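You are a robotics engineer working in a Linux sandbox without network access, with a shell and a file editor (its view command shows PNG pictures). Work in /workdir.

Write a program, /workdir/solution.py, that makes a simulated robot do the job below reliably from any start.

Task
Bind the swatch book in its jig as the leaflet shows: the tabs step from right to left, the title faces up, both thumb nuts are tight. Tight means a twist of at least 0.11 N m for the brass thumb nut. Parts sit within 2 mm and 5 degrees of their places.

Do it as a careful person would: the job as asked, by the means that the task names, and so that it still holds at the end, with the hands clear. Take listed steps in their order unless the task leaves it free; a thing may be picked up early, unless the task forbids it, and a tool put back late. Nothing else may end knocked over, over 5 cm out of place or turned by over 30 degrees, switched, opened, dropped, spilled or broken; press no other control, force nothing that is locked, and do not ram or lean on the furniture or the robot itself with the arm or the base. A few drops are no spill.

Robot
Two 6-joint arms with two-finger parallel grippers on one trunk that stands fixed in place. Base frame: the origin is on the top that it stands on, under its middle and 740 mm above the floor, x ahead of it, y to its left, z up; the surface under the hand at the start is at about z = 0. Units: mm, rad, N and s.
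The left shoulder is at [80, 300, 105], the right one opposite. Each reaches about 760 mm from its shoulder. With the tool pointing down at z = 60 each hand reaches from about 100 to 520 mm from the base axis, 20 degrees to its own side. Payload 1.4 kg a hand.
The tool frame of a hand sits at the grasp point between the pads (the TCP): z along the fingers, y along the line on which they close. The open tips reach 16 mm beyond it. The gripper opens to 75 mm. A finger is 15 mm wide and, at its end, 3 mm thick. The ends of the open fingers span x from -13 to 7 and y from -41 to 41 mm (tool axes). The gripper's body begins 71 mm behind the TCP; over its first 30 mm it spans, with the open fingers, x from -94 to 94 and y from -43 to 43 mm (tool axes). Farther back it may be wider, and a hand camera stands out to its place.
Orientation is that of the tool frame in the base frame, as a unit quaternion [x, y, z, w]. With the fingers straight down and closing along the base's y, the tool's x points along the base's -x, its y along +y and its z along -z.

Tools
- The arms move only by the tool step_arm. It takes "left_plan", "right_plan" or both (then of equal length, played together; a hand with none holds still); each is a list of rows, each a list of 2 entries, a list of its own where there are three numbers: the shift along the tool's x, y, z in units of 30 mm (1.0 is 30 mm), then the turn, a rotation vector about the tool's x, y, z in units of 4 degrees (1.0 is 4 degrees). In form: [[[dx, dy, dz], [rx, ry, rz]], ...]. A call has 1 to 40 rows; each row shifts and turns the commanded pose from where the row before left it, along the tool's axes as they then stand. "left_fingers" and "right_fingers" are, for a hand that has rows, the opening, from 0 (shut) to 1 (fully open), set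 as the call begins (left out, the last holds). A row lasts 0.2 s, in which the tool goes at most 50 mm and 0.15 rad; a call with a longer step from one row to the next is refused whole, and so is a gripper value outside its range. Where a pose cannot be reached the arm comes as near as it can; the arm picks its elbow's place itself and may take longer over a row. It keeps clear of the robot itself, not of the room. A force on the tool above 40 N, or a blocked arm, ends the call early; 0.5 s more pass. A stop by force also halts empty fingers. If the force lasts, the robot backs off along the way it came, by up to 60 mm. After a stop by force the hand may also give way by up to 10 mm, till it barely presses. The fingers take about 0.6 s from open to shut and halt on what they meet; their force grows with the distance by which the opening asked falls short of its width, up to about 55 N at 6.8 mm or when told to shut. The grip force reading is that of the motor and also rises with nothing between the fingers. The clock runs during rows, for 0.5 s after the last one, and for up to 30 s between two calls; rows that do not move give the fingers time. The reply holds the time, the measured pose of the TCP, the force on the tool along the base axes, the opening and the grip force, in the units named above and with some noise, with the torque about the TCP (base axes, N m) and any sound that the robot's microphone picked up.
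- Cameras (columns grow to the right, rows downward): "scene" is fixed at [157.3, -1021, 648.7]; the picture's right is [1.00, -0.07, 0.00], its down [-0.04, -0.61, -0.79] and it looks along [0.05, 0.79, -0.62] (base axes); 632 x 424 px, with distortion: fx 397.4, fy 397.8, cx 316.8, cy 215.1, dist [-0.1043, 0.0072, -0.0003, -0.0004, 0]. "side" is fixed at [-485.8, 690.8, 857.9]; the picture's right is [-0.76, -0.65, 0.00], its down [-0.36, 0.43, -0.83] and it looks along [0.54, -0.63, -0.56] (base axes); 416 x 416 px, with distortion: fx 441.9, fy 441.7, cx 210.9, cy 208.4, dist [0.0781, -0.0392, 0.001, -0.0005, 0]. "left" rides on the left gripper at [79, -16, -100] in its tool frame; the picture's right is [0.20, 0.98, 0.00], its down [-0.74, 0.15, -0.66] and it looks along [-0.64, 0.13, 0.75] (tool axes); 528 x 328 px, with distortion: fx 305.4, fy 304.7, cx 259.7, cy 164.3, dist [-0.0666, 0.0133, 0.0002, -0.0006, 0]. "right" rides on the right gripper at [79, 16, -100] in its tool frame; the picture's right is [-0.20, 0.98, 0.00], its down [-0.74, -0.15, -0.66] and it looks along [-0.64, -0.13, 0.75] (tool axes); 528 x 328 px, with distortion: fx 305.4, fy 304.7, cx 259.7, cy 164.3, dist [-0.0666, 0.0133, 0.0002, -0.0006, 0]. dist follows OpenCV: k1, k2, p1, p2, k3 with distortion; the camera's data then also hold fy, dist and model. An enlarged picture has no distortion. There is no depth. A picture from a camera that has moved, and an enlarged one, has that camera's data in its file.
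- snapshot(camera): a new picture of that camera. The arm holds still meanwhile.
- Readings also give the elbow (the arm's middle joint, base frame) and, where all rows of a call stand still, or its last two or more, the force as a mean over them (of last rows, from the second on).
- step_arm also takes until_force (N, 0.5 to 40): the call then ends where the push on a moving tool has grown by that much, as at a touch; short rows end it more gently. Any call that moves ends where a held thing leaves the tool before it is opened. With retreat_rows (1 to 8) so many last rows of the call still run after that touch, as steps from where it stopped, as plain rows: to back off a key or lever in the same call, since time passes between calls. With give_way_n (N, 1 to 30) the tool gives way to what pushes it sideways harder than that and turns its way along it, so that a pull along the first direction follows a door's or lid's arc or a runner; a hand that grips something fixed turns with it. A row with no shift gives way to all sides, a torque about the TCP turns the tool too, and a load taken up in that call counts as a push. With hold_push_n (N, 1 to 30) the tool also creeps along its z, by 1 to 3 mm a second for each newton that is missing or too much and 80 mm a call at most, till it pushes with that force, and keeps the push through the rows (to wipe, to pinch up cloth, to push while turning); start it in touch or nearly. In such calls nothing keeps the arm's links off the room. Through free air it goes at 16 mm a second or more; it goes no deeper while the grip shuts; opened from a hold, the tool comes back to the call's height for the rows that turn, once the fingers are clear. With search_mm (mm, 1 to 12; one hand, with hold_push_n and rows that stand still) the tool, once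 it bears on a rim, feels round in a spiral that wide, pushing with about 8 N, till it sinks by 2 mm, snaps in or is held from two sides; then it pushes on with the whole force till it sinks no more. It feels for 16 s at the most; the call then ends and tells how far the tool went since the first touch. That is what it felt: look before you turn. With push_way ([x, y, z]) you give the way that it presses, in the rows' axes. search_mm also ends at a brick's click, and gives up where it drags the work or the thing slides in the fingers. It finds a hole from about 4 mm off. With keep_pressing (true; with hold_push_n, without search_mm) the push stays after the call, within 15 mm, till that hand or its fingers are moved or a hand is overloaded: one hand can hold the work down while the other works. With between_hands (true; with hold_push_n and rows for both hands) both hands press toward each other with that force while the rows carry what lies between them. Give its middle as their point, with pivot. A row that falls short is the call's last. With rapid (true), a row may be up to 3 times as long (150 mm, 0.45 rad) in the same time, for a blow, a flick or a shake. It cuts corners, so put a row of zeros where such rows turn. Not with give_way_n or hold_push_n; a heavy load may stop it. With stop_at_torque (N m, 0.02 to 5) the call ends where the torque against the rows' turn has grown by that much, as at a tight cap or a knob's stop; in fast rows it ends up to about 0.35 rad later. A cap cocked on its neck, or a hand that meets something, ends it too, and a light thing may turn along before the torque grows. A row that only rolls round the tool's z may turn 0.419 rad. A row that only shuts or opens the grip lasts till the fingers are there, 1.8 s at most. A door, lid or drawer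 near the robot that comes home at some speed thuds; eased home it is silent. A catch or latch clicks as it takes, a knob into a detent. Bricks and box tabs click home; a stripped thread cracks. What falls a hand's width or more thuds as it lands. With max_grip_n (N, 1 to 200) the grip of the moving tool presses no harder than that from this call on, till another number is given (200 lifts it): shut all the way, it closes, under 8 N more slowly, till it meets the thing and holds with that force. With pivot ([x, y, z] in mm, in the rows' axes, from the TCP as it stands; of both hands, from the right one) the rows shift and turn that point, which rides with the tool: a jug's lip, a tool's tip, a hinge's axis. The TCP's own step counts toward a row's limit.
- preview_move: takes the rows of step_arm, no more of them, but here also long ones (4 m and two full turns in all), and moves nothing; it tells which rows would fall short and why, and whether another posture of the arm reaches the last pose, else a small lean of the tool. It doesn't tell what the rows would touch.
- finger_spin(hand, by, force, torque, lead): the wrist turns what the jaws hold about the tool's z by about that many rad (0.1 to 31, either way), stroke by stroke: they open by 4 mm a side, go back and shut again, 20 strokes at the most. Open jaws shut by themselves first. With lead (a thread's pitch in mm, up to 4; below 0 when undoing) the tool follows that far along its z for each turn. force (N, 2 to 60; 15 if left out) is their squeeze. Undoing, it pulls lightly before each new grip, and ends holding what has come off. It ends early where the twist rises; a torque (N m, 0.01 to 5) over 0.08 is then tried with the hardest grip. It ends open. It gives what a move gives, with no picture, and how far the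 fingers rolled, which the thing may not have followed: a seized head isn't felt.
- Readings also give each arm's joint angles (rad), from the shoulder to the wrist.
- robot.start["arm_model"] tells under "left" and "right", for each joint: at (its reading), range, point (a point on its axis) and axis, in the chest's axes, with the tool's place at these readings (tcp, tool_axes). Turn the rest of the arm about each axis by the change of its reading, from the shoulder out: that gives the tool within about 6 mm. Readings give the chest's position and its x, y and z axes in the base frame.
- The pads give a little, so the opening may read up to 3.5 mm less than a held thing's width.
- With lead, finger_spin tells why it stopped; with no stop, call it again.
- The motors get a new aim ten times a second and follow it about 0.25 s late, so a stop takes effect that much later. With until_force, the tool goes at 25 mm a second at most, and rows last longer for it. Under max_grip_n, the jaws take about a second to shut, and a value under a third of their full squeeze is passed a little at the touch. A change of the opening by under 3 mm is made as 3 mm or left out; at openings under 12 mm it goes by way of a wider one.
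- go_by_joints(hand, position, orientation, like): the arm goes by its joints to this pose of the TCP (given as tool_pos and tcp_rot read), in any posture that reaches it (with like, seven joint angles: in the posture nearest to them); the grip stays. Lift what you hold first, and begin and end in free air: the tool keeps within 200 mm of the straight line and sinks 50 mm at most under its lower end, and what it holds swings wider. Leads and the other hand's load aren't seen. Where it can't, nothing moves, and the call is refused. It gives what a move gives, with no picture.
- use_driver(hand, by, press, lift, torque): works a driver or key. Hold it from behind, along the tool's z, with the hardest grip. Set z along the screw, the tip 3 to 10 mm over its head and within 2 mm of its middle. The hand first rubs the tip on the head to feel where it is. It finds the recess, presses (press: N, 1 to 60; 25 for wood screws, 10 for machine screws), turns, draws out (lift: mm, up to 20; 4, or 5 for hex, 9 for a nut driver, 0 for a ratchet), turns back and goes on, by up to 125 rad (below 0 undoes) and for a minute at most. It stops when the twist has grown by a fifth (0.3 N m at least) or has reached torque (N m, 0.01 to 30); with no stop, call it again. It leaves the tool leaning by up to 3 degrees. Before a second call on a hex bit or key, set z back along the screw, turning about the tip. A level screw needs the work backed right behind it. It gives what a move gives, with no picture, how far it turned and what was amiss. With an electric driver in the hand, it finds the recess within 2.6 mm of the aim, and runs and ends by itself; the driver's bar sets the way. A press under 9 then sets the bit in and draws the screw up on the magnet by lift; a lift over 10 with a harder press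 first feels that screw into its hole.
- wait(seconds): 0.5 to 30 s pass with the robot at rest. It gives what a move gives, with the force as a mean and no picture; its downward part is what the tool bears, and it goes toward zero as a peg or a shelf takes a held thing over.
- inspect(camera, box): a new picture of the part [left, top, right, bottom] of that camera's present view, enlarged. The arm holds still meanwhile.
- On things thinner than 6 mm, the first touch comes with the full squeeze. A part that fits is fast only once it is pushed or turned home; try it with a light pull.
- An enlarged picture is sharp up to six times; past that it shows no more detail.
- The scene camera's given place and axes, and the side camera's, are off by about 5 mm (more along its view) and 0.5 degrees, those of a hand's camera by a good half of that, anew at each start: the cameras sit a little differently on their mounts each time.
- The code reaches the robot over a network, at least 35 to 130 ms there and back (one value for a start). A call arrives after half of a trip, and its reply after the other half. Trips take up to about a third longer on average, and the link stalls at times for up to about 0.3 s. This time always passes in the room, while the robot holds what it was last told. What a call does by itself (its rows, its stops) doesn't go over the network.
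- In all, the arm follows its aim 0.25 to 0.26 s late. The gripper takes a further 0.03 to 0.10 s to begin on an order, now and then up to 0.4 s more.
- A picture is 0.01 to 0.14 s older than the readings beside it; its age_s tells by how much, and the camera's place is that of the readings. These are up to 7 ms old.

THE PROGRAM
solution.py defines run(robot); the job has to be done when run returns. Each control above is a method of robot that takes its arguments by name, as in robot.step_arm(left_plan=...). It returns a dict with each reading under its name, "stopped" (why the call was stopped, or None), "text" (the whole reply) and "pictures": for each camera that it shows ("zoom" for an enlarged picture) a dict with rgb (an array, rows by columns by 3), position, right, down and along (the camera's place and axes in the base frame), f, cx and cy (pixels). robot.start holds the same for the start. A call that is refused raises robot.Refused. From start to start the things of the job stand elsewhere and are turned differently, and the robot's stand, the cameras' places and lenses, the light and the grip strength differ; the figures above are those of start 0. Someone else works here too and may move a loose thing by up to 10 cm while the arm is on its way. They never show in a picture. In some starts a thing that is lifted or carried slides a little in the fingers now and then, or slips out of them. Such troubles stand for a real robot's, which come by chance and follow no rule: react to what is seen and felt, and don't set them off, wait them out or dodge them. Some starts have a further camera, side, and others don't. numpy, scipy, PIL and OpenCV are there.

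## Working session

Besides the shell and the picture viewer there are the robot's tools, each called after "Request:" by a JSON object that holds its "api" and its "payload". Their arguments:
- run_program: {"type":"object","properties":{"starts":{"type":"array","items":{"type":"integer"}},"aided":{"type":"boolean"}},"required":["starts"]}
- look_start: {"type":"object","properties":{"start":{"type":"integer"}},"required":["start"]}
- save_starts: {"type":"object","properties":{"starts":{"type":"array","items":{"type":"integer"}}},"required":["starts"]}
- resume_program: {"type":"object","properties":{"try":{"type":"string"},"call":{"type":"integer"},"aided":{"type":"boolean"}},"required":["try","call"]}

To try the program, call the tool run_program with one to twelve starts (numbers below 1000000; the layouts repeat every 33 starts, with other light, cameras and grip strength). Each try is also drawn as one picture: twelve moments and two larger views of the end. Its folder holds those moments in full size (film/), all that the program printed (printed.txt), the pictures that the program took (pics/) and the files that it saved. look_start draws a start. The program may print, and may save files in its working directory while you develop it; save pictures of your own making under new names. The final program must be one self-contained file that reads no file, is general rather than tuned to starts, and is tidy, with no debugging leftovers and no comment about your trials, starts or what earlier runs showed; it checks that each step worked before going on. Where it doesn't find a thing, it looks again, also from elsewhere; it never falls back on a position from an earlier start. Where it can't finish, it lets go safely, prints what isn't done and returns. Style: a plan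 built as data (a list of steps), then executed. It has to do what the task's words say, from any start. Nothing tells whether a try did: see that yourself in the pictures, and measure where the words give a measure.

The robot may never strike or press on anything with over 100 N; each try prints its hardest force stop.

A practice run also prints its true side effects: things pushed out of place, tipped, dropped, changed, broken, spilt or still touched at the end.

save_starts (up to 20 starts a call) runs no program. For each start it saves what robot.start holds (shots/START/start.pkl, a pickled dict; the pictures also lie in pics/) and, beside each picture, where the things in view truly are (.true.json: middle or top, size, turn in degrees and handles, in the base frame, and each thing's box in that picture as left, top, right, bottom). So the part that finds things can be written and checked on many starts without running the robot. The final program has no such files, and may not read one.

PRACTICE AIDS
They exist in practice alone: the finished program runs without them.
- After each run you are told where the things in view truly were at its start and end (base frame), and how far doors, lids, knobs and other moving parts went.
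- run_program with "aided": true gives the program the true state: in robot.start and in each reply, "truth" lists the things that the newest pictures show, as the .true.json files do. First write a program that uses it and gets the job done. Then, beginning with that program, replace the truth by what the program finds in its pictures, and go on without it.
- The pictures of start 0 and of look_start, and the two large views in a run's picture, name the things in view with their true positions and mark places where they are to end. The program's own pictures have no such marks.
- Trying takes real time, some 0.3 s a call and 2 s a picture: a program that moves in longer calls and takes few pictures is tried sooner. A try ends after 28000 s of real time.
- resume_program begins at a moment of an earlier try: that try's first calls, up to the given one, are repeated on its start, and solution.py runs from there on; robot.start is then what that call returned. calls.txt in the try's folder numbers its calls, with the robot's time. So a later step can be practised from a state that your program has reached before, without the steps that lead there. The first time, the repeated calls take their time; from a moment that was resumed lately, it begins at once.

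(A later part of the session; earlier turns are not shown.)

```bash
cd /workdir; cat src/p3*.py src/p4*.py
```

```text
# ---------------------------------------------------------------- the arm

class Trouble(Exception):
    """A step did not work out."""


class Stopped(Trouble):
    """The robot ended a move early."""


STILL = [[[0, 0, 0], [0, 0, 0]]] * 4
STRAIGHT_ELBOW = 0.42
FRICTION = np.array([0.008, 0.018, 0.017, 0.018, 0.017, 0.015])


class Arm:
    """One arm with its camera.

    The joints stop short of their command by a lag that depends on the way they last turned, and read off their
    true angles. Both are learnt during the work: the lag from the readings, the offsets from the pictures.
    """

    def __init__(self, robot, side):
        self.robot, self.side = robot, side
        self.chain = Chain(robot.start, side)
        self.errors = np.zeros(9)
        self.sag = np.zeros(6)
        self.friction = FRICTION
        self.way = np.ones(6)
        self.command = None
        self.blocked = []
        self.read(robot.start)
        self.first_picture = robot.start['pictures'][side]
        self.mount = self.given_mount = inv(self.tool) @ camera_of(self.first_picture)
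        self.parked = False

    def read(self, reply):
        self.reply = reply
        self.gap = reply[self.side + '_finger_gap']
        self.q = np.array(reply[self.side + '_joint angles'])[Chain.JOINTS]
        self.refine(pose(Rotation.from_quat(reply[self.side + '_tcp_rot']).as_matrix(), reply[self.side + '_tool_pos']), 0.0006)

    def refine(self, reading, doubt):
        """Correct the joint angles, which are good to so many rad, by a reading of the tool's pose."""
        place, jacobian = self.chain.motion(self.q)
        noise = np.repeat([0.1, 0.0007], 3)
        miss = np.r_[reading[:3, 3] - place[:3, 3], turn_vector(reading[:3, :3] @ place[:3, :3].T)] / noise
        jacobian = jacobian / noise[:, None]
        self.q = self.q + np.linalg.solve(jacobian.T @ jacobian + np.eye(6) / doubt ** 2, jacobian.T @ miss)

    def tool_at(self, q):
        return shift(*self.errors[6:]) @ self.chain.forward(q + self.errors[:6])

    @property
    def tool(self):
        return self.tool_at(self.q)

    def solve(self, targets):
        """The joint readings at which the tool truly has a pose."""
        return self.chain.inverse(shift(*-self.errors[6:]) @ targets) - self.errors[:6]

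    def sensitivity(self, q, place):
        """How a fixed thing seems to shift and turn, in its own axes, with each of the arm's errors."""
        jacobian = self.chain.motion(q + self.errors[:6])[1]
        jacobian[:3] += np.cross(jacobian[3:].T, place[:3, 3] - self.tool_at(q)[:3, 3]).T
        return -np.kron(np.eye(2), place[:3, :3].T) @ np.c_[jacobian, np.eye(6, 3)]

    def within_limits(self, q, margin=0.02):
        return np.clip(q, self.chain.limits[0] + margin, self.chain.limits[1] - margin)

    def last_command(self):
        """The joints' command. Where a stop has left it unknown, it is first set to where the tool is."""
        if self.command is None:
            command = self.within_limits(self.q + self.sag)
            place = self.chain.forward(command)
            self.read(self.robot.go_by_joints(hand=self.side, position=place[:3, 3].tolist(),
                                              orientation=Rotation.from_matrix(place[:3, :3]).as_quat().tolist(),
                                              like=list(self.reply[self.side + '_joint angles'])))
            self.command = command
        return self.command

    def play(self, commands, speed=45.0, gap=None, **options):
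        """Run the joint commands, at so many mm a row, and let the arm come to rest."""
        rows, command = [], self.last_command()
        last = self.chain.forward(command)
        for goal in map(self.within_limits, commands):
            change = goal - command
            strides = np.array([self.chain.motion(command + change * k / 6)[1] @ change for k in range(7)]).reshape(7, 2, 3)
            count = int(1.05 * max((np.linalg.norm(strides, axis=2) / (speed, 0.13)).max(), np.abs(change).max() / 0.13)) + 1
            for k in range(count):
                place = self.chain.forward(command + change * (k + 1) / count)
                step = offset(inv(last) @ place)
                rows.append([(step[:3] / 30).tolist(), (step[3:] / (4 * DEG)).tolist()])
                last = place
            command = goal
        rows += STILL
        if gap is not None:
            options[self.side + '_fingers'] = min(1.0, gap / 75)
        self.command = None
        for k in range(0, len(rows), 40):
            self.read(self.robot.step_arm(**{self.side + '_plan': rows[k:k + 40]}, **options))
            extra = [l for l in self.reply['text'].split('\n') if not l.startswith(('time_s', 'left_', 'right_', 'chest', 'right joints allow', 'left joints allow'))]  # DEBUG
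            if extra: dbg('TEXT', self.side, extra, self.q, command)  # DEBUG
            if self.reply['stopped']:
                raise Stopped(f"the {self.side} arm was stopped: {self.reply['stopped']}")
            if 'out of reach' in self.reply['text']:
                self.blocked.append(self.tool_at(command))
                raise Trouble(f'the {self.side} arm fell short')
        if np.abs(self.q - command).max() > 0.15:
            dbg('ASTRAY', self.side, self.q, command, len(rows))  # DEBUG
            raise Trouble(f'the {self.side} arm did not follow')
        self.command = command

    def command_for(self, q, way):
        """The command that brings the joints to these readings, turning that way. The shoulder's friction grows with the reach."""
        reach = np.linalg.norm(carry(self.chain.forward(q), self.chain.wrist)[:2] - self.chain.foot)
        return q + self.sag + way * self.friction * (1, (reach + 76) / 340, 1, 1, 1, 1)

    def go(self, path, free=True, **options):
        """Take the joints through these readings, allowing for their lag, which a move in free air corrects."""
        if np.isnan(path).any():
            raise Trouble(f'the {self.side} arm cannot reach that far')
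        self.parked = False
        commands, last = [], self.q
        for q in path:
            change = q - last
            self.way = np.where(np.abs(change) > 0.002, np.sign(change), self.way)
            commands.append(self.command_for(q, self.way))
            last = q
        self.play(commands, **options)
        if free:
            miss = np.clip(last - self.q, -0.02, 0.02) * (np.abs(change) > 0.008) * (self.command == commands[-1])
            self.sag = self.sag + 0.5 * miss
            self.friction = np.clip(self.friction + 0.15 * miss * self.way, 0.75 * FRICTION, 1.5 * FRICTION)

    def follow(self, path, **options):
        """Take the joints on through these readings, each turning the way it last did."""
        self.play([self.command_for(q, self.way) for q in path], **options)

    def overhead(self, target, height):
        """Joint readings with the tool at least that high over a pose; it leans outward where it must."""
        lift = max(0, height - target[2, 3])
        for short in np.arange(0, lift + 60, 10):
            q = self.solve(shift(z=lift - short) @ target) - (0, short / 450, 0, 0, 0, 0)
            if q[2] > STRAIGHT_ELBOW:
                break
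        return self.within_limits(q, 0.06)

    def travel(self, target, height=90, **options):
        """Up, across in an arc that keeps away from the arm's base, and down to a pose."""
        start, end = self.overhead(self.tool, height), self.overhead(target, height)
        middle = self.tool_at((start + end) / 2)
        outward = middle[:2, 3] - self.chain.foot
        bulge = max(0, 230 - np.linalg.norm(outward)) * min(1, np.abs(end - start).max())
        self.go([start, self.overhead(shift(*bulge * unit(outward)) @ middle, height), end, self.overhead(target, 0)], **options)

    def settle(self, target, via=()):
        """Come down to a pose from just above it, every joint turning the way it will turn further down."""
        goal, above = self.solve(target), self.solve(shift(z=6) @ target)
        way = np.where([0, 1, 1, 1, 0, 0], np.sign(goal - above), 1)
        self.go([*via, above - way * (0.012, 0.006, 0.006, 0.012, 0.012, 0.012), goal], speed=6)

    def rise(self, height, speed=12):
        self.go([self.overhead(self.tool, self.tool[2, 3] + height)], speed=speed, free=False)

    def creep(self, target):
        """Go to the height of a pose close by, and half of the way sideways, as far as that is possible with no joint turning back."""
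        weights = np.repeat([1, 150], 3)
        miss = np.r_[(target[:3, 3] - self.tool[:3, 3]) * (0.5, 0.5, 1), 0.5 * turn_vector(target[:3, :3] @ self.tool[:3, :3].T)]
        jacobian = self.chain.motion(self.q + self.errors[:6])[1]
        self.play([self.last_command() + self.way * nnls(weights[:, None] * jacobian * self.way, weights * miss)[0]], speed=4)

    def sink(self, target, give=4.0):
        """Go down to a pose in short moves. Where something holds the tool back by so many mm, stop and tell so."""
        held_back = 0.0
        while (height := self.tool[2, 3] - target[2, 3]) > 0.5:
            aim = height - np.clip(0.6 * height, min(height, 2.5), 6)
            self.creep(shift(z=aim) @ target)
            held_back = max(0, held_back + self.tool[2, 3] - target[2, 3] - aim)
            dbg('     sink', aim, self.tool[:3, 3] - target[:3, 3], held_back, self.reply[self.side + '_ft_force'])  # DEBUG
            if held_back > give + (0 if self.reply[self.side + '_ft_force'][2] > 5.5 else 10):
                return False
        return True

    def grip(self, gap):
        self.read(self.robot.step_arm(**{self.side + '_plan': STILL, self.side + '_fingers': gap / 75}))
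        if self.reply['stopped']:
            self.command = None

    def masked(self, picture):
        view = View(picture, self)
        view.hide([carry(inv(self.mount), solid) for solid in finger_solids(self.gap)])
        return view

    def view_of(self, picture):
        self.refine(camera_of(picture) @ inv(self.given_mount), 0.003)
        return self.masked(picture)

    def look(self):
        return self.view_of(self.robot.snapshot(camera=self.side)['pictures'][self.side])

    def zoom(self, point, width):
        """An enlarged picture of so many mm around a point of the room."""
        lens, point = View(self.first_picture, self), carry(inv(self.tool @ self.mount), point)
        size = lens.size * np.clip(lens.focal[0] * width / point[2] / lens.size[0], 1 / 6, 1)
        corner = np.clip(lens.project(point) - size / 2, 0, lens.size - size)
        box = [int(side) for side in np.r_[corner, corner + size]]
        return self.view_of(self.robot.inspect(camera=self.side, box=box)['pictures']['zoom'])

    def find_mount(self, view):
        """Find where the camera truly sits from the fingertips in a view."""
        doubt = variances(4, 4, 4, 0.005, 0.005, 0.005)
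        fit = max((fit_outline(view, inv(self.mount) @ shift(x, y, z), finger_outline(self.gap), (3, 1.5, 0.7, 0.5), doubt)
                   for x in (-6, 0, 6) for y in (-4, 0, 4) for z in (-4, 4)), key=lambda fit: fit.count)
        if fit.share > 0.85:
            self.mount = inv(fit.place)
        return fit.share > 0.85


# ---------------------------------------------------------------- the things and the map

class Thing:
    """A part or a fixture. Its place is None till it has been found."""

    def __init__(self, name, kind, size, outline=None, tab=None):
        self.name, self.kind, self.size, self.outline, self.tab = name, kind, np.array(size, float), outline, tab
        self.place = self.missed_at = self.slat = None
        self.loose = kind != 'fixture'
        self.round = kind in ('washer', 'nut')
        self.support = SLAT_TOP if kind in ('board', 'washer') else 0.0

    def lose(self, place):
        self.place, self.missed_at, self.loose = None, place, True

    def covers(self, points, margin=0):
        """Which points of the room lie over it, or within a margin of it."""
        return (np.abs(carry(inv(self.place), points)[..., :2]) < self.size[:2] / 2 + margin).all(-1)

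    @property
    def corners(self):
        return carry(self.place, box_corners(-self.size / 2, self.size / 2))[:, :2].astype(np.float32)

    def solids(self):
        """Convex pieces that cover it."""
        if self.kind != 'board':
            return [np.vstack([arc((0, 0, z), self.size[0] / 2, 16)[:, :3] for z in (0, self.size[2])])]
        body = box_corners(BOARD * (-0.5, -0.5, 0), BOARD * (0.5, 0.5, 1))
        return [body] if self.tab is None else [body, box_corners(*tab_box(self.tab))]


class Map:
    """A Kalman filter over the arms' errors and the places of all things."""

    def __init__(self, arms, things):
        self.slots, end = {}, 0
        for member, size in [(arm, 9) for arm in arms] + [(thing, 6) for thing in things]:
            self.slots[member], end = slice(end, end + size), end + size
        self.spread = np.zeros((end, end))
        self.last_seen_from = {arm: arm.q for arm in arms}
        for arm in arms:
            self.loosen(arm, [0.03] * 6 + [8, 8, 4])

    def loosen(self, member, sigmas):
        self.spread[self.slots[member], self.slots[member]] += variances(*sigmas)

    def put(self, thing, place, sigmas):
        """Take a thing to be at a new place, give or take so much along and about its axes."""
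        thing.place = place
        self.spread[self.slots[thing]] = self.spread[:, self.slots[thing]] = 0
        self.loosen(thing, sigmas)

    def tie(self, thing, other, sigmas):
        """Take a thing to share the frame of another, give or take so much."""
        self.put(thing, other.place, sigmas)
        copy = np.eye(len(self.spread))
        copy[self.slots[thing], self.slots[other]] = np.eye(6)
        self.spread = copy @ self.spread @ copy.T

    def effect(self, view, place, thing=None):
        effect = np.zeros((6, len(self.spread)))
        effect[:, self.slots[view.arm]] = view.arm.sensitivity(view.q, place)
        if thing:
            effect[:, self.slots[thing]] = np.eye(6)
        return effect

    def doubt(self, view, place, thing=None):
        """The covariance of a pose as that view's camera sees it."""
        moved = min(1.0, np.abs(view.q - self.last_seen_from[view.arm]).max())
        self.last_seen_from[view.arm] = view.q
        self.loosen(view.arm, np.sqrt(moved) * np.repeat([0.004, 0.7], (6, 3)))
        effect = self.effect(view, place, thing)
        play = effect[:, self.slots[view.arm]] * np.repeat([0.0007, 0.1], (6, 3))
        return effect @ self.spread @ effect.T + play @ play.T

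    def measure(self, view, thing, reaches, starts):
        """The best fit of a thing in a view, from several starts around its expected pose."""
        expected, doubt = inv(view.camera) @ thing.place, self.doubt(view, thing.place, thing)
        return max((fit_outline(view, expected, thing.outline, reaches, doubt, expected @ start) for start in starts), key=merit)

    def correct(self, effect, doubt, change, spread=0.0):
        gain = self.spread @ effect.T @ np.linalg.inv(doubt)
        self.spread -= gain @ (doubt - spread) @ gain.T
        self.spread = (self.spread + self.spread.T) / 2
        change = gain @ change
        for member, slot in self.slots.items():
            if isinstance(member, Arm):
                member.errors = member.errors + change[slot]
            elif member.place is not None:
                member.place = member.place @ nudge(change[slot])

    def learn(self, view, thing, fit):
        self.correct(self.effect(view, thing.place, thing), fit.prior, fit.change, fit.spread)
        if thing.loose:
            self.level(thing)

    def level(self, thing):
        """Take a thing to lie flat on the slats or on the table, if it seems to; its usual support is the likelier."""
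        effect = np.eye(len(self.spread))[self.slots[thing]][2:5]
        doubt = effect @ self.spread @ effect.T + variances(0.2, 0.002, 0.002)
        misses = [offset(inv(thing.place) @ levelled(thing.place, z))[2:5] for z in (thing.support, SLAT_TOP - thing.support)]
        odds = [miss @ np.linalg.solve(doubt + variances(1.0, 0.02, 0.02), miss) for miss in misses] + np.array([0, 10])
        if odds.min() < 22:
            self.correct(effect, doubt, misses[odds.argmin()])


def surprise(fit):
    return fit.change @ np.linalg.solve(fit.prior, fit.change)


def merit(fit):
    return fit.count * fit.share - 0.1 * min(surprise(fit), 100)


# ---------------------------------------------------------------- finding things

TABLE = np.stack(np.meshgrid(np.arange(-40, 760, 2.0), np.arange(-860, 660, 2.0), [0.0], indexing='ij'), -1)[:, :, 0]
ANYWHERE = (40, 40, 8, 0.08, 0.08, 0.2)


def plain_patches(view, tolerance):
    """The borders, as points of the room, and the masks of the patches of even colour in a view."""
    smooth = cv2.GaussianBlur(np.log(view.image + 25), (0, 0), 1.0)
    slope = np.sqrt((cv2.Sobel(smooth, -1, 1, 0) ** 2 + cv2.Sobel(smooth, -1, 0, 1) ** 2).mean(2)) / 8
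    even = (slope < tolerance + 1.5 * np.median(slope)) & (view.hidden == 0)
    count, labels, stats, _ = cv2.connectedComponentsWithStats(even.astype(np.uint8), connectivity=4)
    for label in 1 + np.flatnonzero(stats[1:, cv2.CC_STAT_AREA] > 300):
        mask = (labels == label).astype(np.uint8)
        border = max(cv2.findContours(mask, cv2.RETR_EXTERNAL, cv2.CHAIN_APPROX_SIMPLE)[0], key=len)
        yield view.ground(border, SLAT_TOP)[:, :2].astype(np.float32), mask


def oblong_guesses(view, width):
    """For each patch that may be the top of a board of that width, the poses that the board could have."""
    for tolerance in (0.01, 0.035):
        for border, _ in plain_patches(view, tolerance):
            centre, (long, short), angle = cv2.minAreaRect(border)
            if long < short:
                long, short, angle = short, long, angle + 90
            if 95 < long < 175 and width - 24 < short < width + 22:
                spare = BOARD[0] - long - 6
                yield [shift(*centre, 0, angle * DEG + flip) @ shift(along, short / 2 + 3 - width / 2)
                       for flip in (0, np.pi) for along in ((0,) if spare < 8 else (-spare / 2, spare / 2))]


def recognise(view, place, boards):
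    """Which board has that pose in the camera's frame: the one whose tab, or title, shows there."""
    def tone(xs, ys):
        pixels = view.project(carry(place, [(x, y, BOARD[2]) for x in xs for y in ys]))
        shown = view.shows(pixels)
        return np.median(np.log(view.sample(pixels[shown])[0] + 25), 0) if shown.mean() > 0.5 else np.full(3, np.nan)

    body = tone((-65, -55, -25, -10, 10, 25, 55, 65), [9])
    if np.linalg.norm(tone(range(-50, 51, 10), (-19, -12, -6)) - body) > 0.5:
        return next(board for board in boards if board.tab is None)
    matches = [board for board in boards if board.tab is not None
               and np.linalg.norm(tone(board.tab + np.array((-3.5, 0, 3.5)), (-25, -28, -30)) - body) < 0.2]
    return matches[0] if len(matches) == 1 else None


def round_guesses(view, kind):
    """Places for a washer, which is bluer than all around it, or for a nut, which is yellower."""
    z, sign, least = (SLAT_TOP, 1, 0.05) if kind == 'washer' else (0, -1, 0.18)
    pixels = view.pixels(TABLE + (0, 0, z + 5))
    colour = np.log(view.sample(pixels) + 25)
    hue = sign * cv2.GaussianBlur(colour[..., 2] - colour[..., 0], (0, 0), 0.8)
    hue[~view.shows(pixels)] = np.nan
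    ways = [np.array([np.cos(angle), np.sin(angle)]) for angle in np.arange(12) * np.pi / 6]
    steps = np.stack([np.roll(hue, np.round(3.3 * way).astype(int), (0, 1)) - np.roll(hue, np.round(8 * way).astype(int), (0, 1))
                      for way in ways])
    score = cv2.GaussianBlur(np.sort(np.nan_to_num(steps), 0)[2], (0, 0), 0.7)
    peaks = np.argwhere((score > least) & (score == cv2.dilate(score, np.ones((11, 11)))))
    return [shift(*TABLE[i, j, :2], z) for i, j in peaks]


def bare_table(view):
    """Where a view shows the bare table."""
    mask = np.zeros_like(view.hidden)
    for border, patch in plain_patches(view, 0.025):
        if cv2.contourArea(border) > 25000:
            mask |= patch
    pixels = view.pixels(TABLE)
    return view.shows(pixels) & (view.sample(pixels, mask) > 0)
```

```bash
cd /workdir; cat src/p5*.py src/p6*.py
```

```text
# ---------------------------------------------------------------- the survey

def surveying(bearing, hand):
    """A posture in which the camera looks straight down from high up, clear of the fingers to one side."""
    return np.array([bearing, -0.1, 1.62, 1.45, 1.57 + 0.7 * hand, -1.57 * hand])


LOOKOUTS = {'right': [surveying(bearing, 1) for bearing in (-1.0, -0.6, -0.2, 0.2, 0.6, 1.0, 1.4)]
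            + [surveying(bearing, -1) for bearing in (0.5, 0.15)],
            'left': [surveying(bearing, 1) for bearing in (-0.2, 0.2, 0.6, 1.0, 1.4)]
            + [surveying(bearing, -1) for bearing in (0.5, 0.15)]}
OTHER_LOOKOUTS = np.array([(0, 0, 0, 0, 0, 0), (-0.2, 0.15, -0.25, 0, 0, 0), (-0.1, -0.15, 0.1, 0, 0, 0)])
TUCKED = np.array([0.0, 1.55, 1.45, 1.57, 0.0])
PARKED = np.array([-0.8, 0.0, 1.65, 1.45, 1.57, 0.0])
REACH = 700


def around(step, count=1):
    grid = step * np.arange(-count, count + 1)
    return [shift(x, y) for x in grid for y in grid]


class Workplace:
    """The arms, the things, and what is known of their places."""

    def __init__(self, robot, parts):
        self.robot, self.parts = robot, parts
        self.arms = [Arm(robot, side) for side in ('right', 'left')]
        self.jig = Thing('jig', 'fixture', (230, 90, 8), jig_outline)
        self.top = Thing('top of the stack', 'fixture', BOARD, back_cover_outline)
        self.posts = Thing('posts', 'fixture', BOARD, posts_outline)
        self.things = [self.jig] + parts
        self.map = Map(self.arms, self.things + [self.posts, self.top])
        self.rests = []
        self.bare = np.zeros(TABLE.shape[:2], bool)
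        self.extent = [arm.chain.foot for arm in self.arms]
        self.surveys = 0

    def raise_arm(self, arm, posture, **options):
        """Take an arm up from the table to a posture."""
        path = [posture]
        if arm.tool[2, 3] < 170:
            path = [arm.overhead(arm.tool, 110), np.r_[arm.q[0], TUCKED], posture]
        arm.go(path, **options)

    def park(self, arm):
        if not arm.parked:
            self.raise_arm(arm, PARKED)
            arm.parked = True

    def engage(self, arm):
        """Clear the way for one arm."""
        for other in self.arms:
            if other is not arm:
                self.park(other)

    def look_from(self, arm, posture):
        self.engage(arm)
        self.raise_arm(arm, posture, gap=0)

    def survey(self):
        """Look over the table from above, each time from other places, and put all loose things on the map."""
        change = OTHER_LOOKOUTS[self.surveys % len(OTHER_LOOKOUTS)]
        self.surveys += 1
        for part in self.parts:
            if part.loose:
                part.place = None
        views = []
        for arm in self.arms:
            for posture in LOOKOUTS[arm.side]:
                self.look_from(arm, posture + change)
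                views.append(arm.look())
                self.sight_oblongs(views[-1])
        for view in views:
            if any(thing.place is None and not thing.round for thing in self.things):
                self.sight_oblongs(view)
        self.bare = np.any([bare_table(view) for view in views], 0)
        pickle.dump([(v.arm.side, v.q, v.image.astype(np.uint8), v.hidden) for v in views], open('sv%d.pkl' % self.surveys, 'wb'))  # DEBUG
        for kind in ('nut', 'washer'):
            self.sight_rounds(views, [part for part in self.parts if part.kind == kind])
        dbg('SURVEY', [(t.name[:6], None if t.place is None else np.round(offset(t.place) * D6)[[0, 1, 2, 5]].astype(int).tolist()) for t in self.things])  # DEBUG
        if self.jig.place is not None and not self.rests:
            self.outline_rests()
        self.extent += [corner for thing in self.things + self.rests if thing.place is not None for corner in thing.corners]

    def outline_rests(self):
        """The slats hardly stand out from the table, so a rest is taken to be the oblong around the parts on it.

        Its x runs along the boards and its y along the slats.
        """
        lying = [part for part in self.parts if part.support and part.place is not None]
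        for side in (-1, 1):
            group = [part for part in lying if side * (inv(self.jig.place) @ part.place)[0, 3] > 0]
            headings = np.exp([2j * yaw_of(part.place) for part in group if not part.round])
            if len(headings):
                frame = shift(yaw=np.arctan2(np.median(headings.imag), np.median(headings.real)) / 2)
                corners = np.vstack([part.corners for part in group]) @ frame[:2, :2]
                self.rests.append(Thing('rest', 'fixture', (*np.ptp(corners, axis=0) + 30, SLAT_TOP)))
                self.rests[-1].place = frame @ shift(*(corners.min(0) + corners.max(0)) / 2)

    def search(self, part):
        """Look for a part from above, first where it went missing."""
        def distance(lookout):
            arm, posture = lookout
            return apart(arm.tool_at(posture) @ arm.mount, part.missed_at)

        lookouts = [(arm, posture + change) for arm in self.arms for posture in LOOKOUTS[arm.side] for change in OTHER_LOOKOUTS]
        for arm, posture in sorted(lookouts, key=distance)[:4]:
            self.look_from(arm, posture)
            if self.sight_part(arm.look(), part):
                return

    def sight_part(self, view, part):
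        if part.round:
            self.sight_rounds([view], [other for other in self.parts if other.kind == part.kind])
        else:
            self.sight_oblongs(view)
        return part.place is not None

    def free_spots(self, part):
        """Poses on the bare table, amid the work, in which a part and the fingers have room; and a cost for each."""
        bare = self.bare.copy()
        for other in self.things + self.rests:
            if other.place is not None and other is not part:
                bare &= ~other.covers(TABLE, 6)
        space = 2 * cv2.distanceTransform(np.pad(bare, 1).astype(np.uint8), cv2.DIST_L2, 5)[1:-1, 1:-1]
        hull = cv2.convexHull(np.array(self.extent, np.float32))
        spots = np.array([shift(x, y, 0, yaw) for x, y, _ in TABLE[::8, ::8][space[::8, ::8] > 44]
                          if cv2.pointPolygonTest(hull, (x, y), True) > 40
                          for yaw in ([0] if part.round else np.arange(0, 360, 15) * DEG)]).reshape(-1, 4, 4)
        room = np.full(len(spots), 70.0)
        for along in [0] if part.round else (-48, -24, 0, 24, 48):
            cells = np.round(((spots @ (along, 0, 0, 1))[:, :2] - TABLE[0, 0, :2]) / 2).astype(int)
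            room = np.minimum(room, space[tuple(np.clip(cells, 0, np.array(bare.shape) - 1).T)])
        return spots[room > 44], (70 - room[room > 44]) / 8

    def guess(self, view, place, outline, reaches, start=None):
        """Fit an outline about a place where nothing is on the map yet."""
        return fit_outline(view, inv(view.camera) @ place, outline, reaches,
                           self.map.doubt(view, place) + variances(*ANYWHERE), start)

    def sight(self, view, thing, seen):
        """Correct the map by a thing's pose in the camera's frame, or put the thing there."""
        place = view.camera @ seen
        if min(np.linalg.norm(place[:2, 3] - arm.chain.foot) for arm in self.arms) > REACH:
            return False
        fit = None if thing.place is None else self.map.measure(view, thing, (2, 1), [inv(thing.place) @ place])
        if fit is None or fit.share < 0.7 or surprise(fit) > 40:
            place = levelled(place, thing.support)
            check = self.guess(view, place, thing.outline, (2, 1), seen)
            if check.share < 0.75 or not (thing.loose or thing.place is None):
                return False
            self.map.put(thing, place, ANYWHERE if thing.loose else (40, 40, 0.1, 0.001, 0.001, 0.2))
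            fit = self.map.measure(view, thing, (2, 1), [inv(place) @ view.camera @ check.place])
        self.map.learn(view, thing, fit)
        return True

    def sight_oblongs(self, view):
        """Find the jig and the loose boards that a view shows, and tell which."""
        boards = [part for part in self.parts if part.kind == 'board']
        seen = []
        for width, height, outline, least in ((56, 0, self.jig.outline, 150), (BOARD[1], SLAT_TOP, plain_outline, 80)):
            for places in oblong_guesses(view, width):
                if any(thing.covers(places[0][:3, 3]) for thing in seen):
                    continue
                fit = max((self.guess(view, shift(z=height) @ place, outline, (8, 4, 2, 1)) for place in places),
                          key=lambda fit: fit.count)
                if fit.share > 0.78 and fit.count > least:
                    thing = recognise(view, fit.place, boards) if outline is plain_outline else self.jig
                    if thing and (thing.loose or thing is self.jig) and self.sight(view, thing, fit.place):
                        seen.append(thing)
        return seen

    def sight_rounds(self, views, parts):
        """Find those of the washers, or of the nuts, that have no place; an enlarged picture confirms each."""
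        def is_known(view, place):
            point = view.pixels(place[:3, 3])
            return any(np.linalg.norm(view.pixels(part.place[:3, 3]) - point) < 16 * view.focal[0] / view.camera[2, 3]
                       for part in parts if part.place is not None)

        if all(part.place is not None for part in parts):
            return
        outline = parts[0].outline
        fits = [(view, self.guess(view, place, outline, (3, 1.5))) for view in views for place in round_guesses(view, parts[0].kind)]
        for view, fit in sorted(fits, key=lambda pair: -pair[1].share * pair[1].count):
            wanted = next((part for part in parts if part.place is None), None)
            place = levelled(view.camera @ fit.place)
            if wanted and fit.share > 0.78 and not is_known(view, place):
                if np.abs(view.arm.q - view.q).max() > 0.01 or view.arm.parked:
                    self.look_from(view.arm, view.q)
                close = view.arm.zoom(place[:3, 3], 80)
                fit = max((self.guess(close, place @ start, outline, (3, 1.5, 1)) for start in around(4)), key=lambda fit: fit.count)
                dbg('round', wanted.name, place[:3, 3], fit.share, fit.count, (close.camera @ fit.place)[:3, 3])  # DEBUG
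                centre = (close.camera @ fit.place)[:3, 3]
                on_book = self.jig.place is not None and self.jig.covers(centre)
                if fit.share > 0.75 and -25 < centre[2] < (75 if on_book else 30):
                    self.sight(close, wanted, fit.place)

    def track(self, view, thing, reach, least):
        """Look for a thing ever farther from where the map has it, up to so many mm; if it is there, correct the map."""
        fits = []
        for step, count in ((1.5, 1), (2.5, 2), (4, 3), (6, 3)):
            fits.append(self.map.measure(view, thing, (step, max(step / 2, 1), 0.8), around(step, count)))
            if fits[-1].share > 0.9 and fits[-1].count > 15 or step * (count + 1) >= reach:
                break
        fit = max(fits, key=merit)
        good = fit.share > least and fit.count > 15
        dbg('  track', thing.name, fit.change * D6, '%.2f' % fit.share, fit.count, 's%.0f' % surprise(fit), 'sd', np.sqrt(np.diag(fit.prior))[:3], np.sqrt(np.diag(fit.spread))[:3], len(fits), good and surprise(fit) < 40)  # DEBUG
        pic(thing.name, view, [(fit.place, thing.outline, G_ if good else R_)], keep=not thing.loose and (inv(view.camera) @ thing.place, fit))  # DEBUG
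        if good and surprise(fit) > 40:
            return thing.loose and fit.share > 0.85 and self.sight(view, thing, fit.place)
        if good:
            self.map.learn(view, thing, fit)
        return good


# ---------------------------------------------------------------- choosing arm, grip and way

Hold = namedtuple('Hold', 'arm grip cost')
Route = namedtuple('Route', 'arm grip spot')
Sweep = namedtuple('Sweep', 'arm first last')
FINGERS_DOWN = pose(np.diag([1.0, -1.0, -1.0]), (0, 0, FINGER_END))
HAND_CORNERS = np.array([(x, side * y, z) for x, y, z in ((3, 40, 10), (-8, 60, -55), (-72, 50, -50), (-65, 45, 16)) for side in (-1, 1)])
MAST = ((25, 0, 0), (-130, 0, 300), 54)
RELAY_COST = 10.0
TWISTS = np.linspace(-1.8, 1.8, 37)


def fingers(x=0.0, yaw=0.0, tilt=0.0, roll=0.0):
    """The tool's pose in a part's frame with the fingertips level with its underside."""
    lift = 6.5 * abs(np.sin(tilt)) - BOARD[1] / 2 * abs(np.sin(roll))
    return shift(x, 0, lift, yaw) @ pose(turn([roll, 0, 0]) @ turn([0, tilt, 0]), (0, 0, 0)) @ FINGERS_DOWN


def grips_of(part):
    """The ways to hold a part, each with a cost."""
    if part.round:
        sites = [(0, yaw, 0, 2 * abs(yaw)) for yaw in (0, -0.75, 0.75)]
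    else:
        sites = [(x, yaw, roll, abs(x * np.cos(yaw) - 14) / 30 + (x / 45) ** 2 + 30 * abs(roll))
                 for x in (-60, -42, -25, -13, 13, 25, 42, 60) if part.tab is None or abs(x - part.tab) > 22
                 for yaw in (0, np.pi) for roll in ((0, -0.23, 0.23) if abs(x) in (25, 60) else (0,))]
    return [(fingers(x, yaw, tilt, roll), cost + 6 * abs(tilt) + 12 * tilt ** 2)
            for x, yaw, roll, cost in sites for tilt in np.array([-16, -8, 0, 8, 16, 24, 33, 43]) * DEG]


def is_plain(grip):
    """Whether a grip is steady and central enough to bring a part on the posts with."""
    return abs(carry(grip, (0, 0, FINGER_END))[0]) < 34 and abs(grip[2, 1]) < 0.12 and abs(grip[2, 0]) < 0.48


def stance(arm, part, places):
    """A part's poses as an arm is to take them: a round part counts as facing the arm's foot."""
    if not part.round:
        return places
    places = np.array(places)
    x = unit(np.concatenate([arm.chain.foot - places[..., :2, 3], 0 * places[..., :1, 3]], -1))
    places[..., :3, :3] = np.stack([x, np.cross((0, 0, 1), x), x * 0 + (0, 0, 1)], -1)
    return places


def pick_pose(arm, part, grip):
    """The tool's pose that takes a part where it lies. The fingers close on a washer about square to its slat, so as to miss that."""
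    place = stance(arm, part, part.place)
    if part.slat is not None and part.place[2, 3] > SLAT_TOP - 3:
        skew = (part.slat - yaw_of(place @ grip) + np.pi / 2) % np.pi - np.pi / 2
        place = place @ shift(yaw=skew - np.clip(skew, -0.25, 0.25))
    return place @ grip


def clearance(arm, tools):
    """About how far the hand is from the mast, from its arm's own base, from the other arm and from their foot plates."""
    x, y = arm.chain.foot
    bodies = [MAST, ((x, y, 0), (x, y, 112), 73), ((x, -y, 0), (x, -y, 400), 100)]
    bodies += [((x, side - 73, -30), (x, side + 73, -30), 62) for side in (y, -y)]
    corners = np.vstack([HAND_CORNERS, arm.given_mount[:3, 3] * (1.17, 1.3, 0.92)])
    points = corners @ np.swapaxes(tools[..., :3, :3], -1, -2) + tools[..., None, :3, 3]
    least = np.inf
    for start, end, radius in bodies:
        way = np.subtract(end, start)
        along = np.clip((points - start) @ way / (way @ way), 0, 1)
        least = np.minimum(least, np.linalg.norm(points - start - along[..., None] * way, axis=-1).min(-1) - radius)
    return least


def effort(arm, tools):
    """How awkward poses of the tool, and those a little higher, are for an arm; infinite if it cannot take them."""
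    room, clear = np.inf, clearance(arm, tools)
    for rise in (0, 25):
        q = arm.solve(shift(z=rise) @ tools)
        room = np.minimum(room, np.minimum(arm.chain.slack(q), np.nan_to_num(q[..., 2] - STRAIGHT_ELBOW)))
    cost = 0.4 / np.maximum(room, 0.06) + 12 * np.exp(-clear / 16)
    for place in arm.blocked:
        cost = cost + 12 * np.exp(-np.square((tools - place) / (0.5, 0.5, 0.3, 50)).sum((-1, -2)))
    return np.where((room > 0.06) & (clear > 0), cost, np.inf)


def astride(arm, nut, height, twist):
    """The upright pose of the tool with the fingertips that high over a nut's underside, turned the way that tightens it."""
    return stance(arm, nut, nut.place) @ shift(z=height) @ fingers(yaw=-twist)


def plan_sweep(arms, nut):
    """The arm that is to turn a nut, and the angles at which its strokes begin and end.

    A joint that turned back within a stroke would drag the book out of the jig, so none may.
    """
    sweeps, worths = [], []
    for arm in arms:
        tools = np.array([astride(arm, nut, 0, twist) for twist in TWISTS])
        efforts, path = effort(arm, tools), arm.solve(tools)
        for first, end in zip(*np.triu_indices(len(TWISTS) + 1, 4)):
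            if efforts[first:end].max() < 10:
                onward = path[first:end] * np.sign(path[end - 1] - path[first])
                if (np.maximum.accumulate(onward) - onward).max() < 0.003:
                    sweeps.append(Sweep(arm, TWISTS[first], TWISTS[end - 1]))
                    worths.append(end - first - efforts[first:end].mean() + 3 * (not arm.parked) + 2 * (TWISTS[first] < -1))
    if not sweeps:
        raise Trouble(f'there is no room to turn the {nut.name}')
    return sweeps[np.argmax(worths)]


def delivery_cost(hold, part, goal):
    """What it costs to take a part down the posts to its goal."""
    if not is_plain(hold.grip):
        return np.inf
    places = np.array([goal, levelled(goal, POST_TOP), levelled(goal @ shift(y=0 if part.round else -24), POST_TOP)])
    return hold.cost + 25 * hold.grip[2, 0] ** 2 + effort(hold.arm, stance(hold.arm, part, places) @ hold.grip).max()


def plan_route(arms, part, goal, spots, spot_costs, present=None):
    """The arm and grip to pick a part with, and the spot to set it down at if that grip cannot take it to the goal.

    present: the hold in which the part already is.
    """
    def handiest(holds, values):
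        order = [k for k in np.argsort(values) if np.isfinite(values[k])]
        kinds = [(holds[k].arm, holds[k].grip[0, 0] > 0) for k in order]
        return [k for rank, k in enumerate(order) if kinds[:rank].count(kinds[rank]) < 4]

    holds = [Hold(arm, grip, cost) for arm in arms for grip, cost in grips_of(part)]
    level = np.array([abs(hold.grip[2, 1]) < 0.01 for hold in holds])
    if present:
        holds, level, first = holds + [present], np.r_[level, False], np.r_[np.full(len(holds), np.inf), 0]
    else:
        first = np.where(level | (part.place[2, 3] > SLAT_TOP - 3),
                         [cost + effort(arm, pick_pose(arm, part, grip)) for arm, grip, cost in holds], np.inf)
    direct = np.array([delivery_cost(hold, part, goal) for hold in holds])
    chosen = sorted({k for values in (first, direct, first + direct, [hold.cost for hold in holds]) for k in handiest(holds, values)})
    holds, level, first, direct = [holds[k] for k in chosen], level[chosen], first[chosen], direct[chosen]
    at_spots, remaining = np.array([cost + effort(arm, stance(arm, part, spots) @ grip) for arm, grip, cost in holds]), direct
    for _ in range(2):
        onward = (at_spots + remaining[:, None])[level].min(0)
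        by_spots = at_spots - [[hold.cost] for hold in holds] + spot_costs + RELAY_COST + onward
        remaining = np.minimum(direct, by_spots.min(1, initial=np.inf))
    best = (first + remaining).argmin()
    if np.isinf(first[best] + remaining[best]):
        raise Trouble(f'no arm can bring the {part.name} to the jig')
    return Route(*holds[best][:2], None if direct[best] <= remaining[best] else spots[by_spots[best].argmin()])
```

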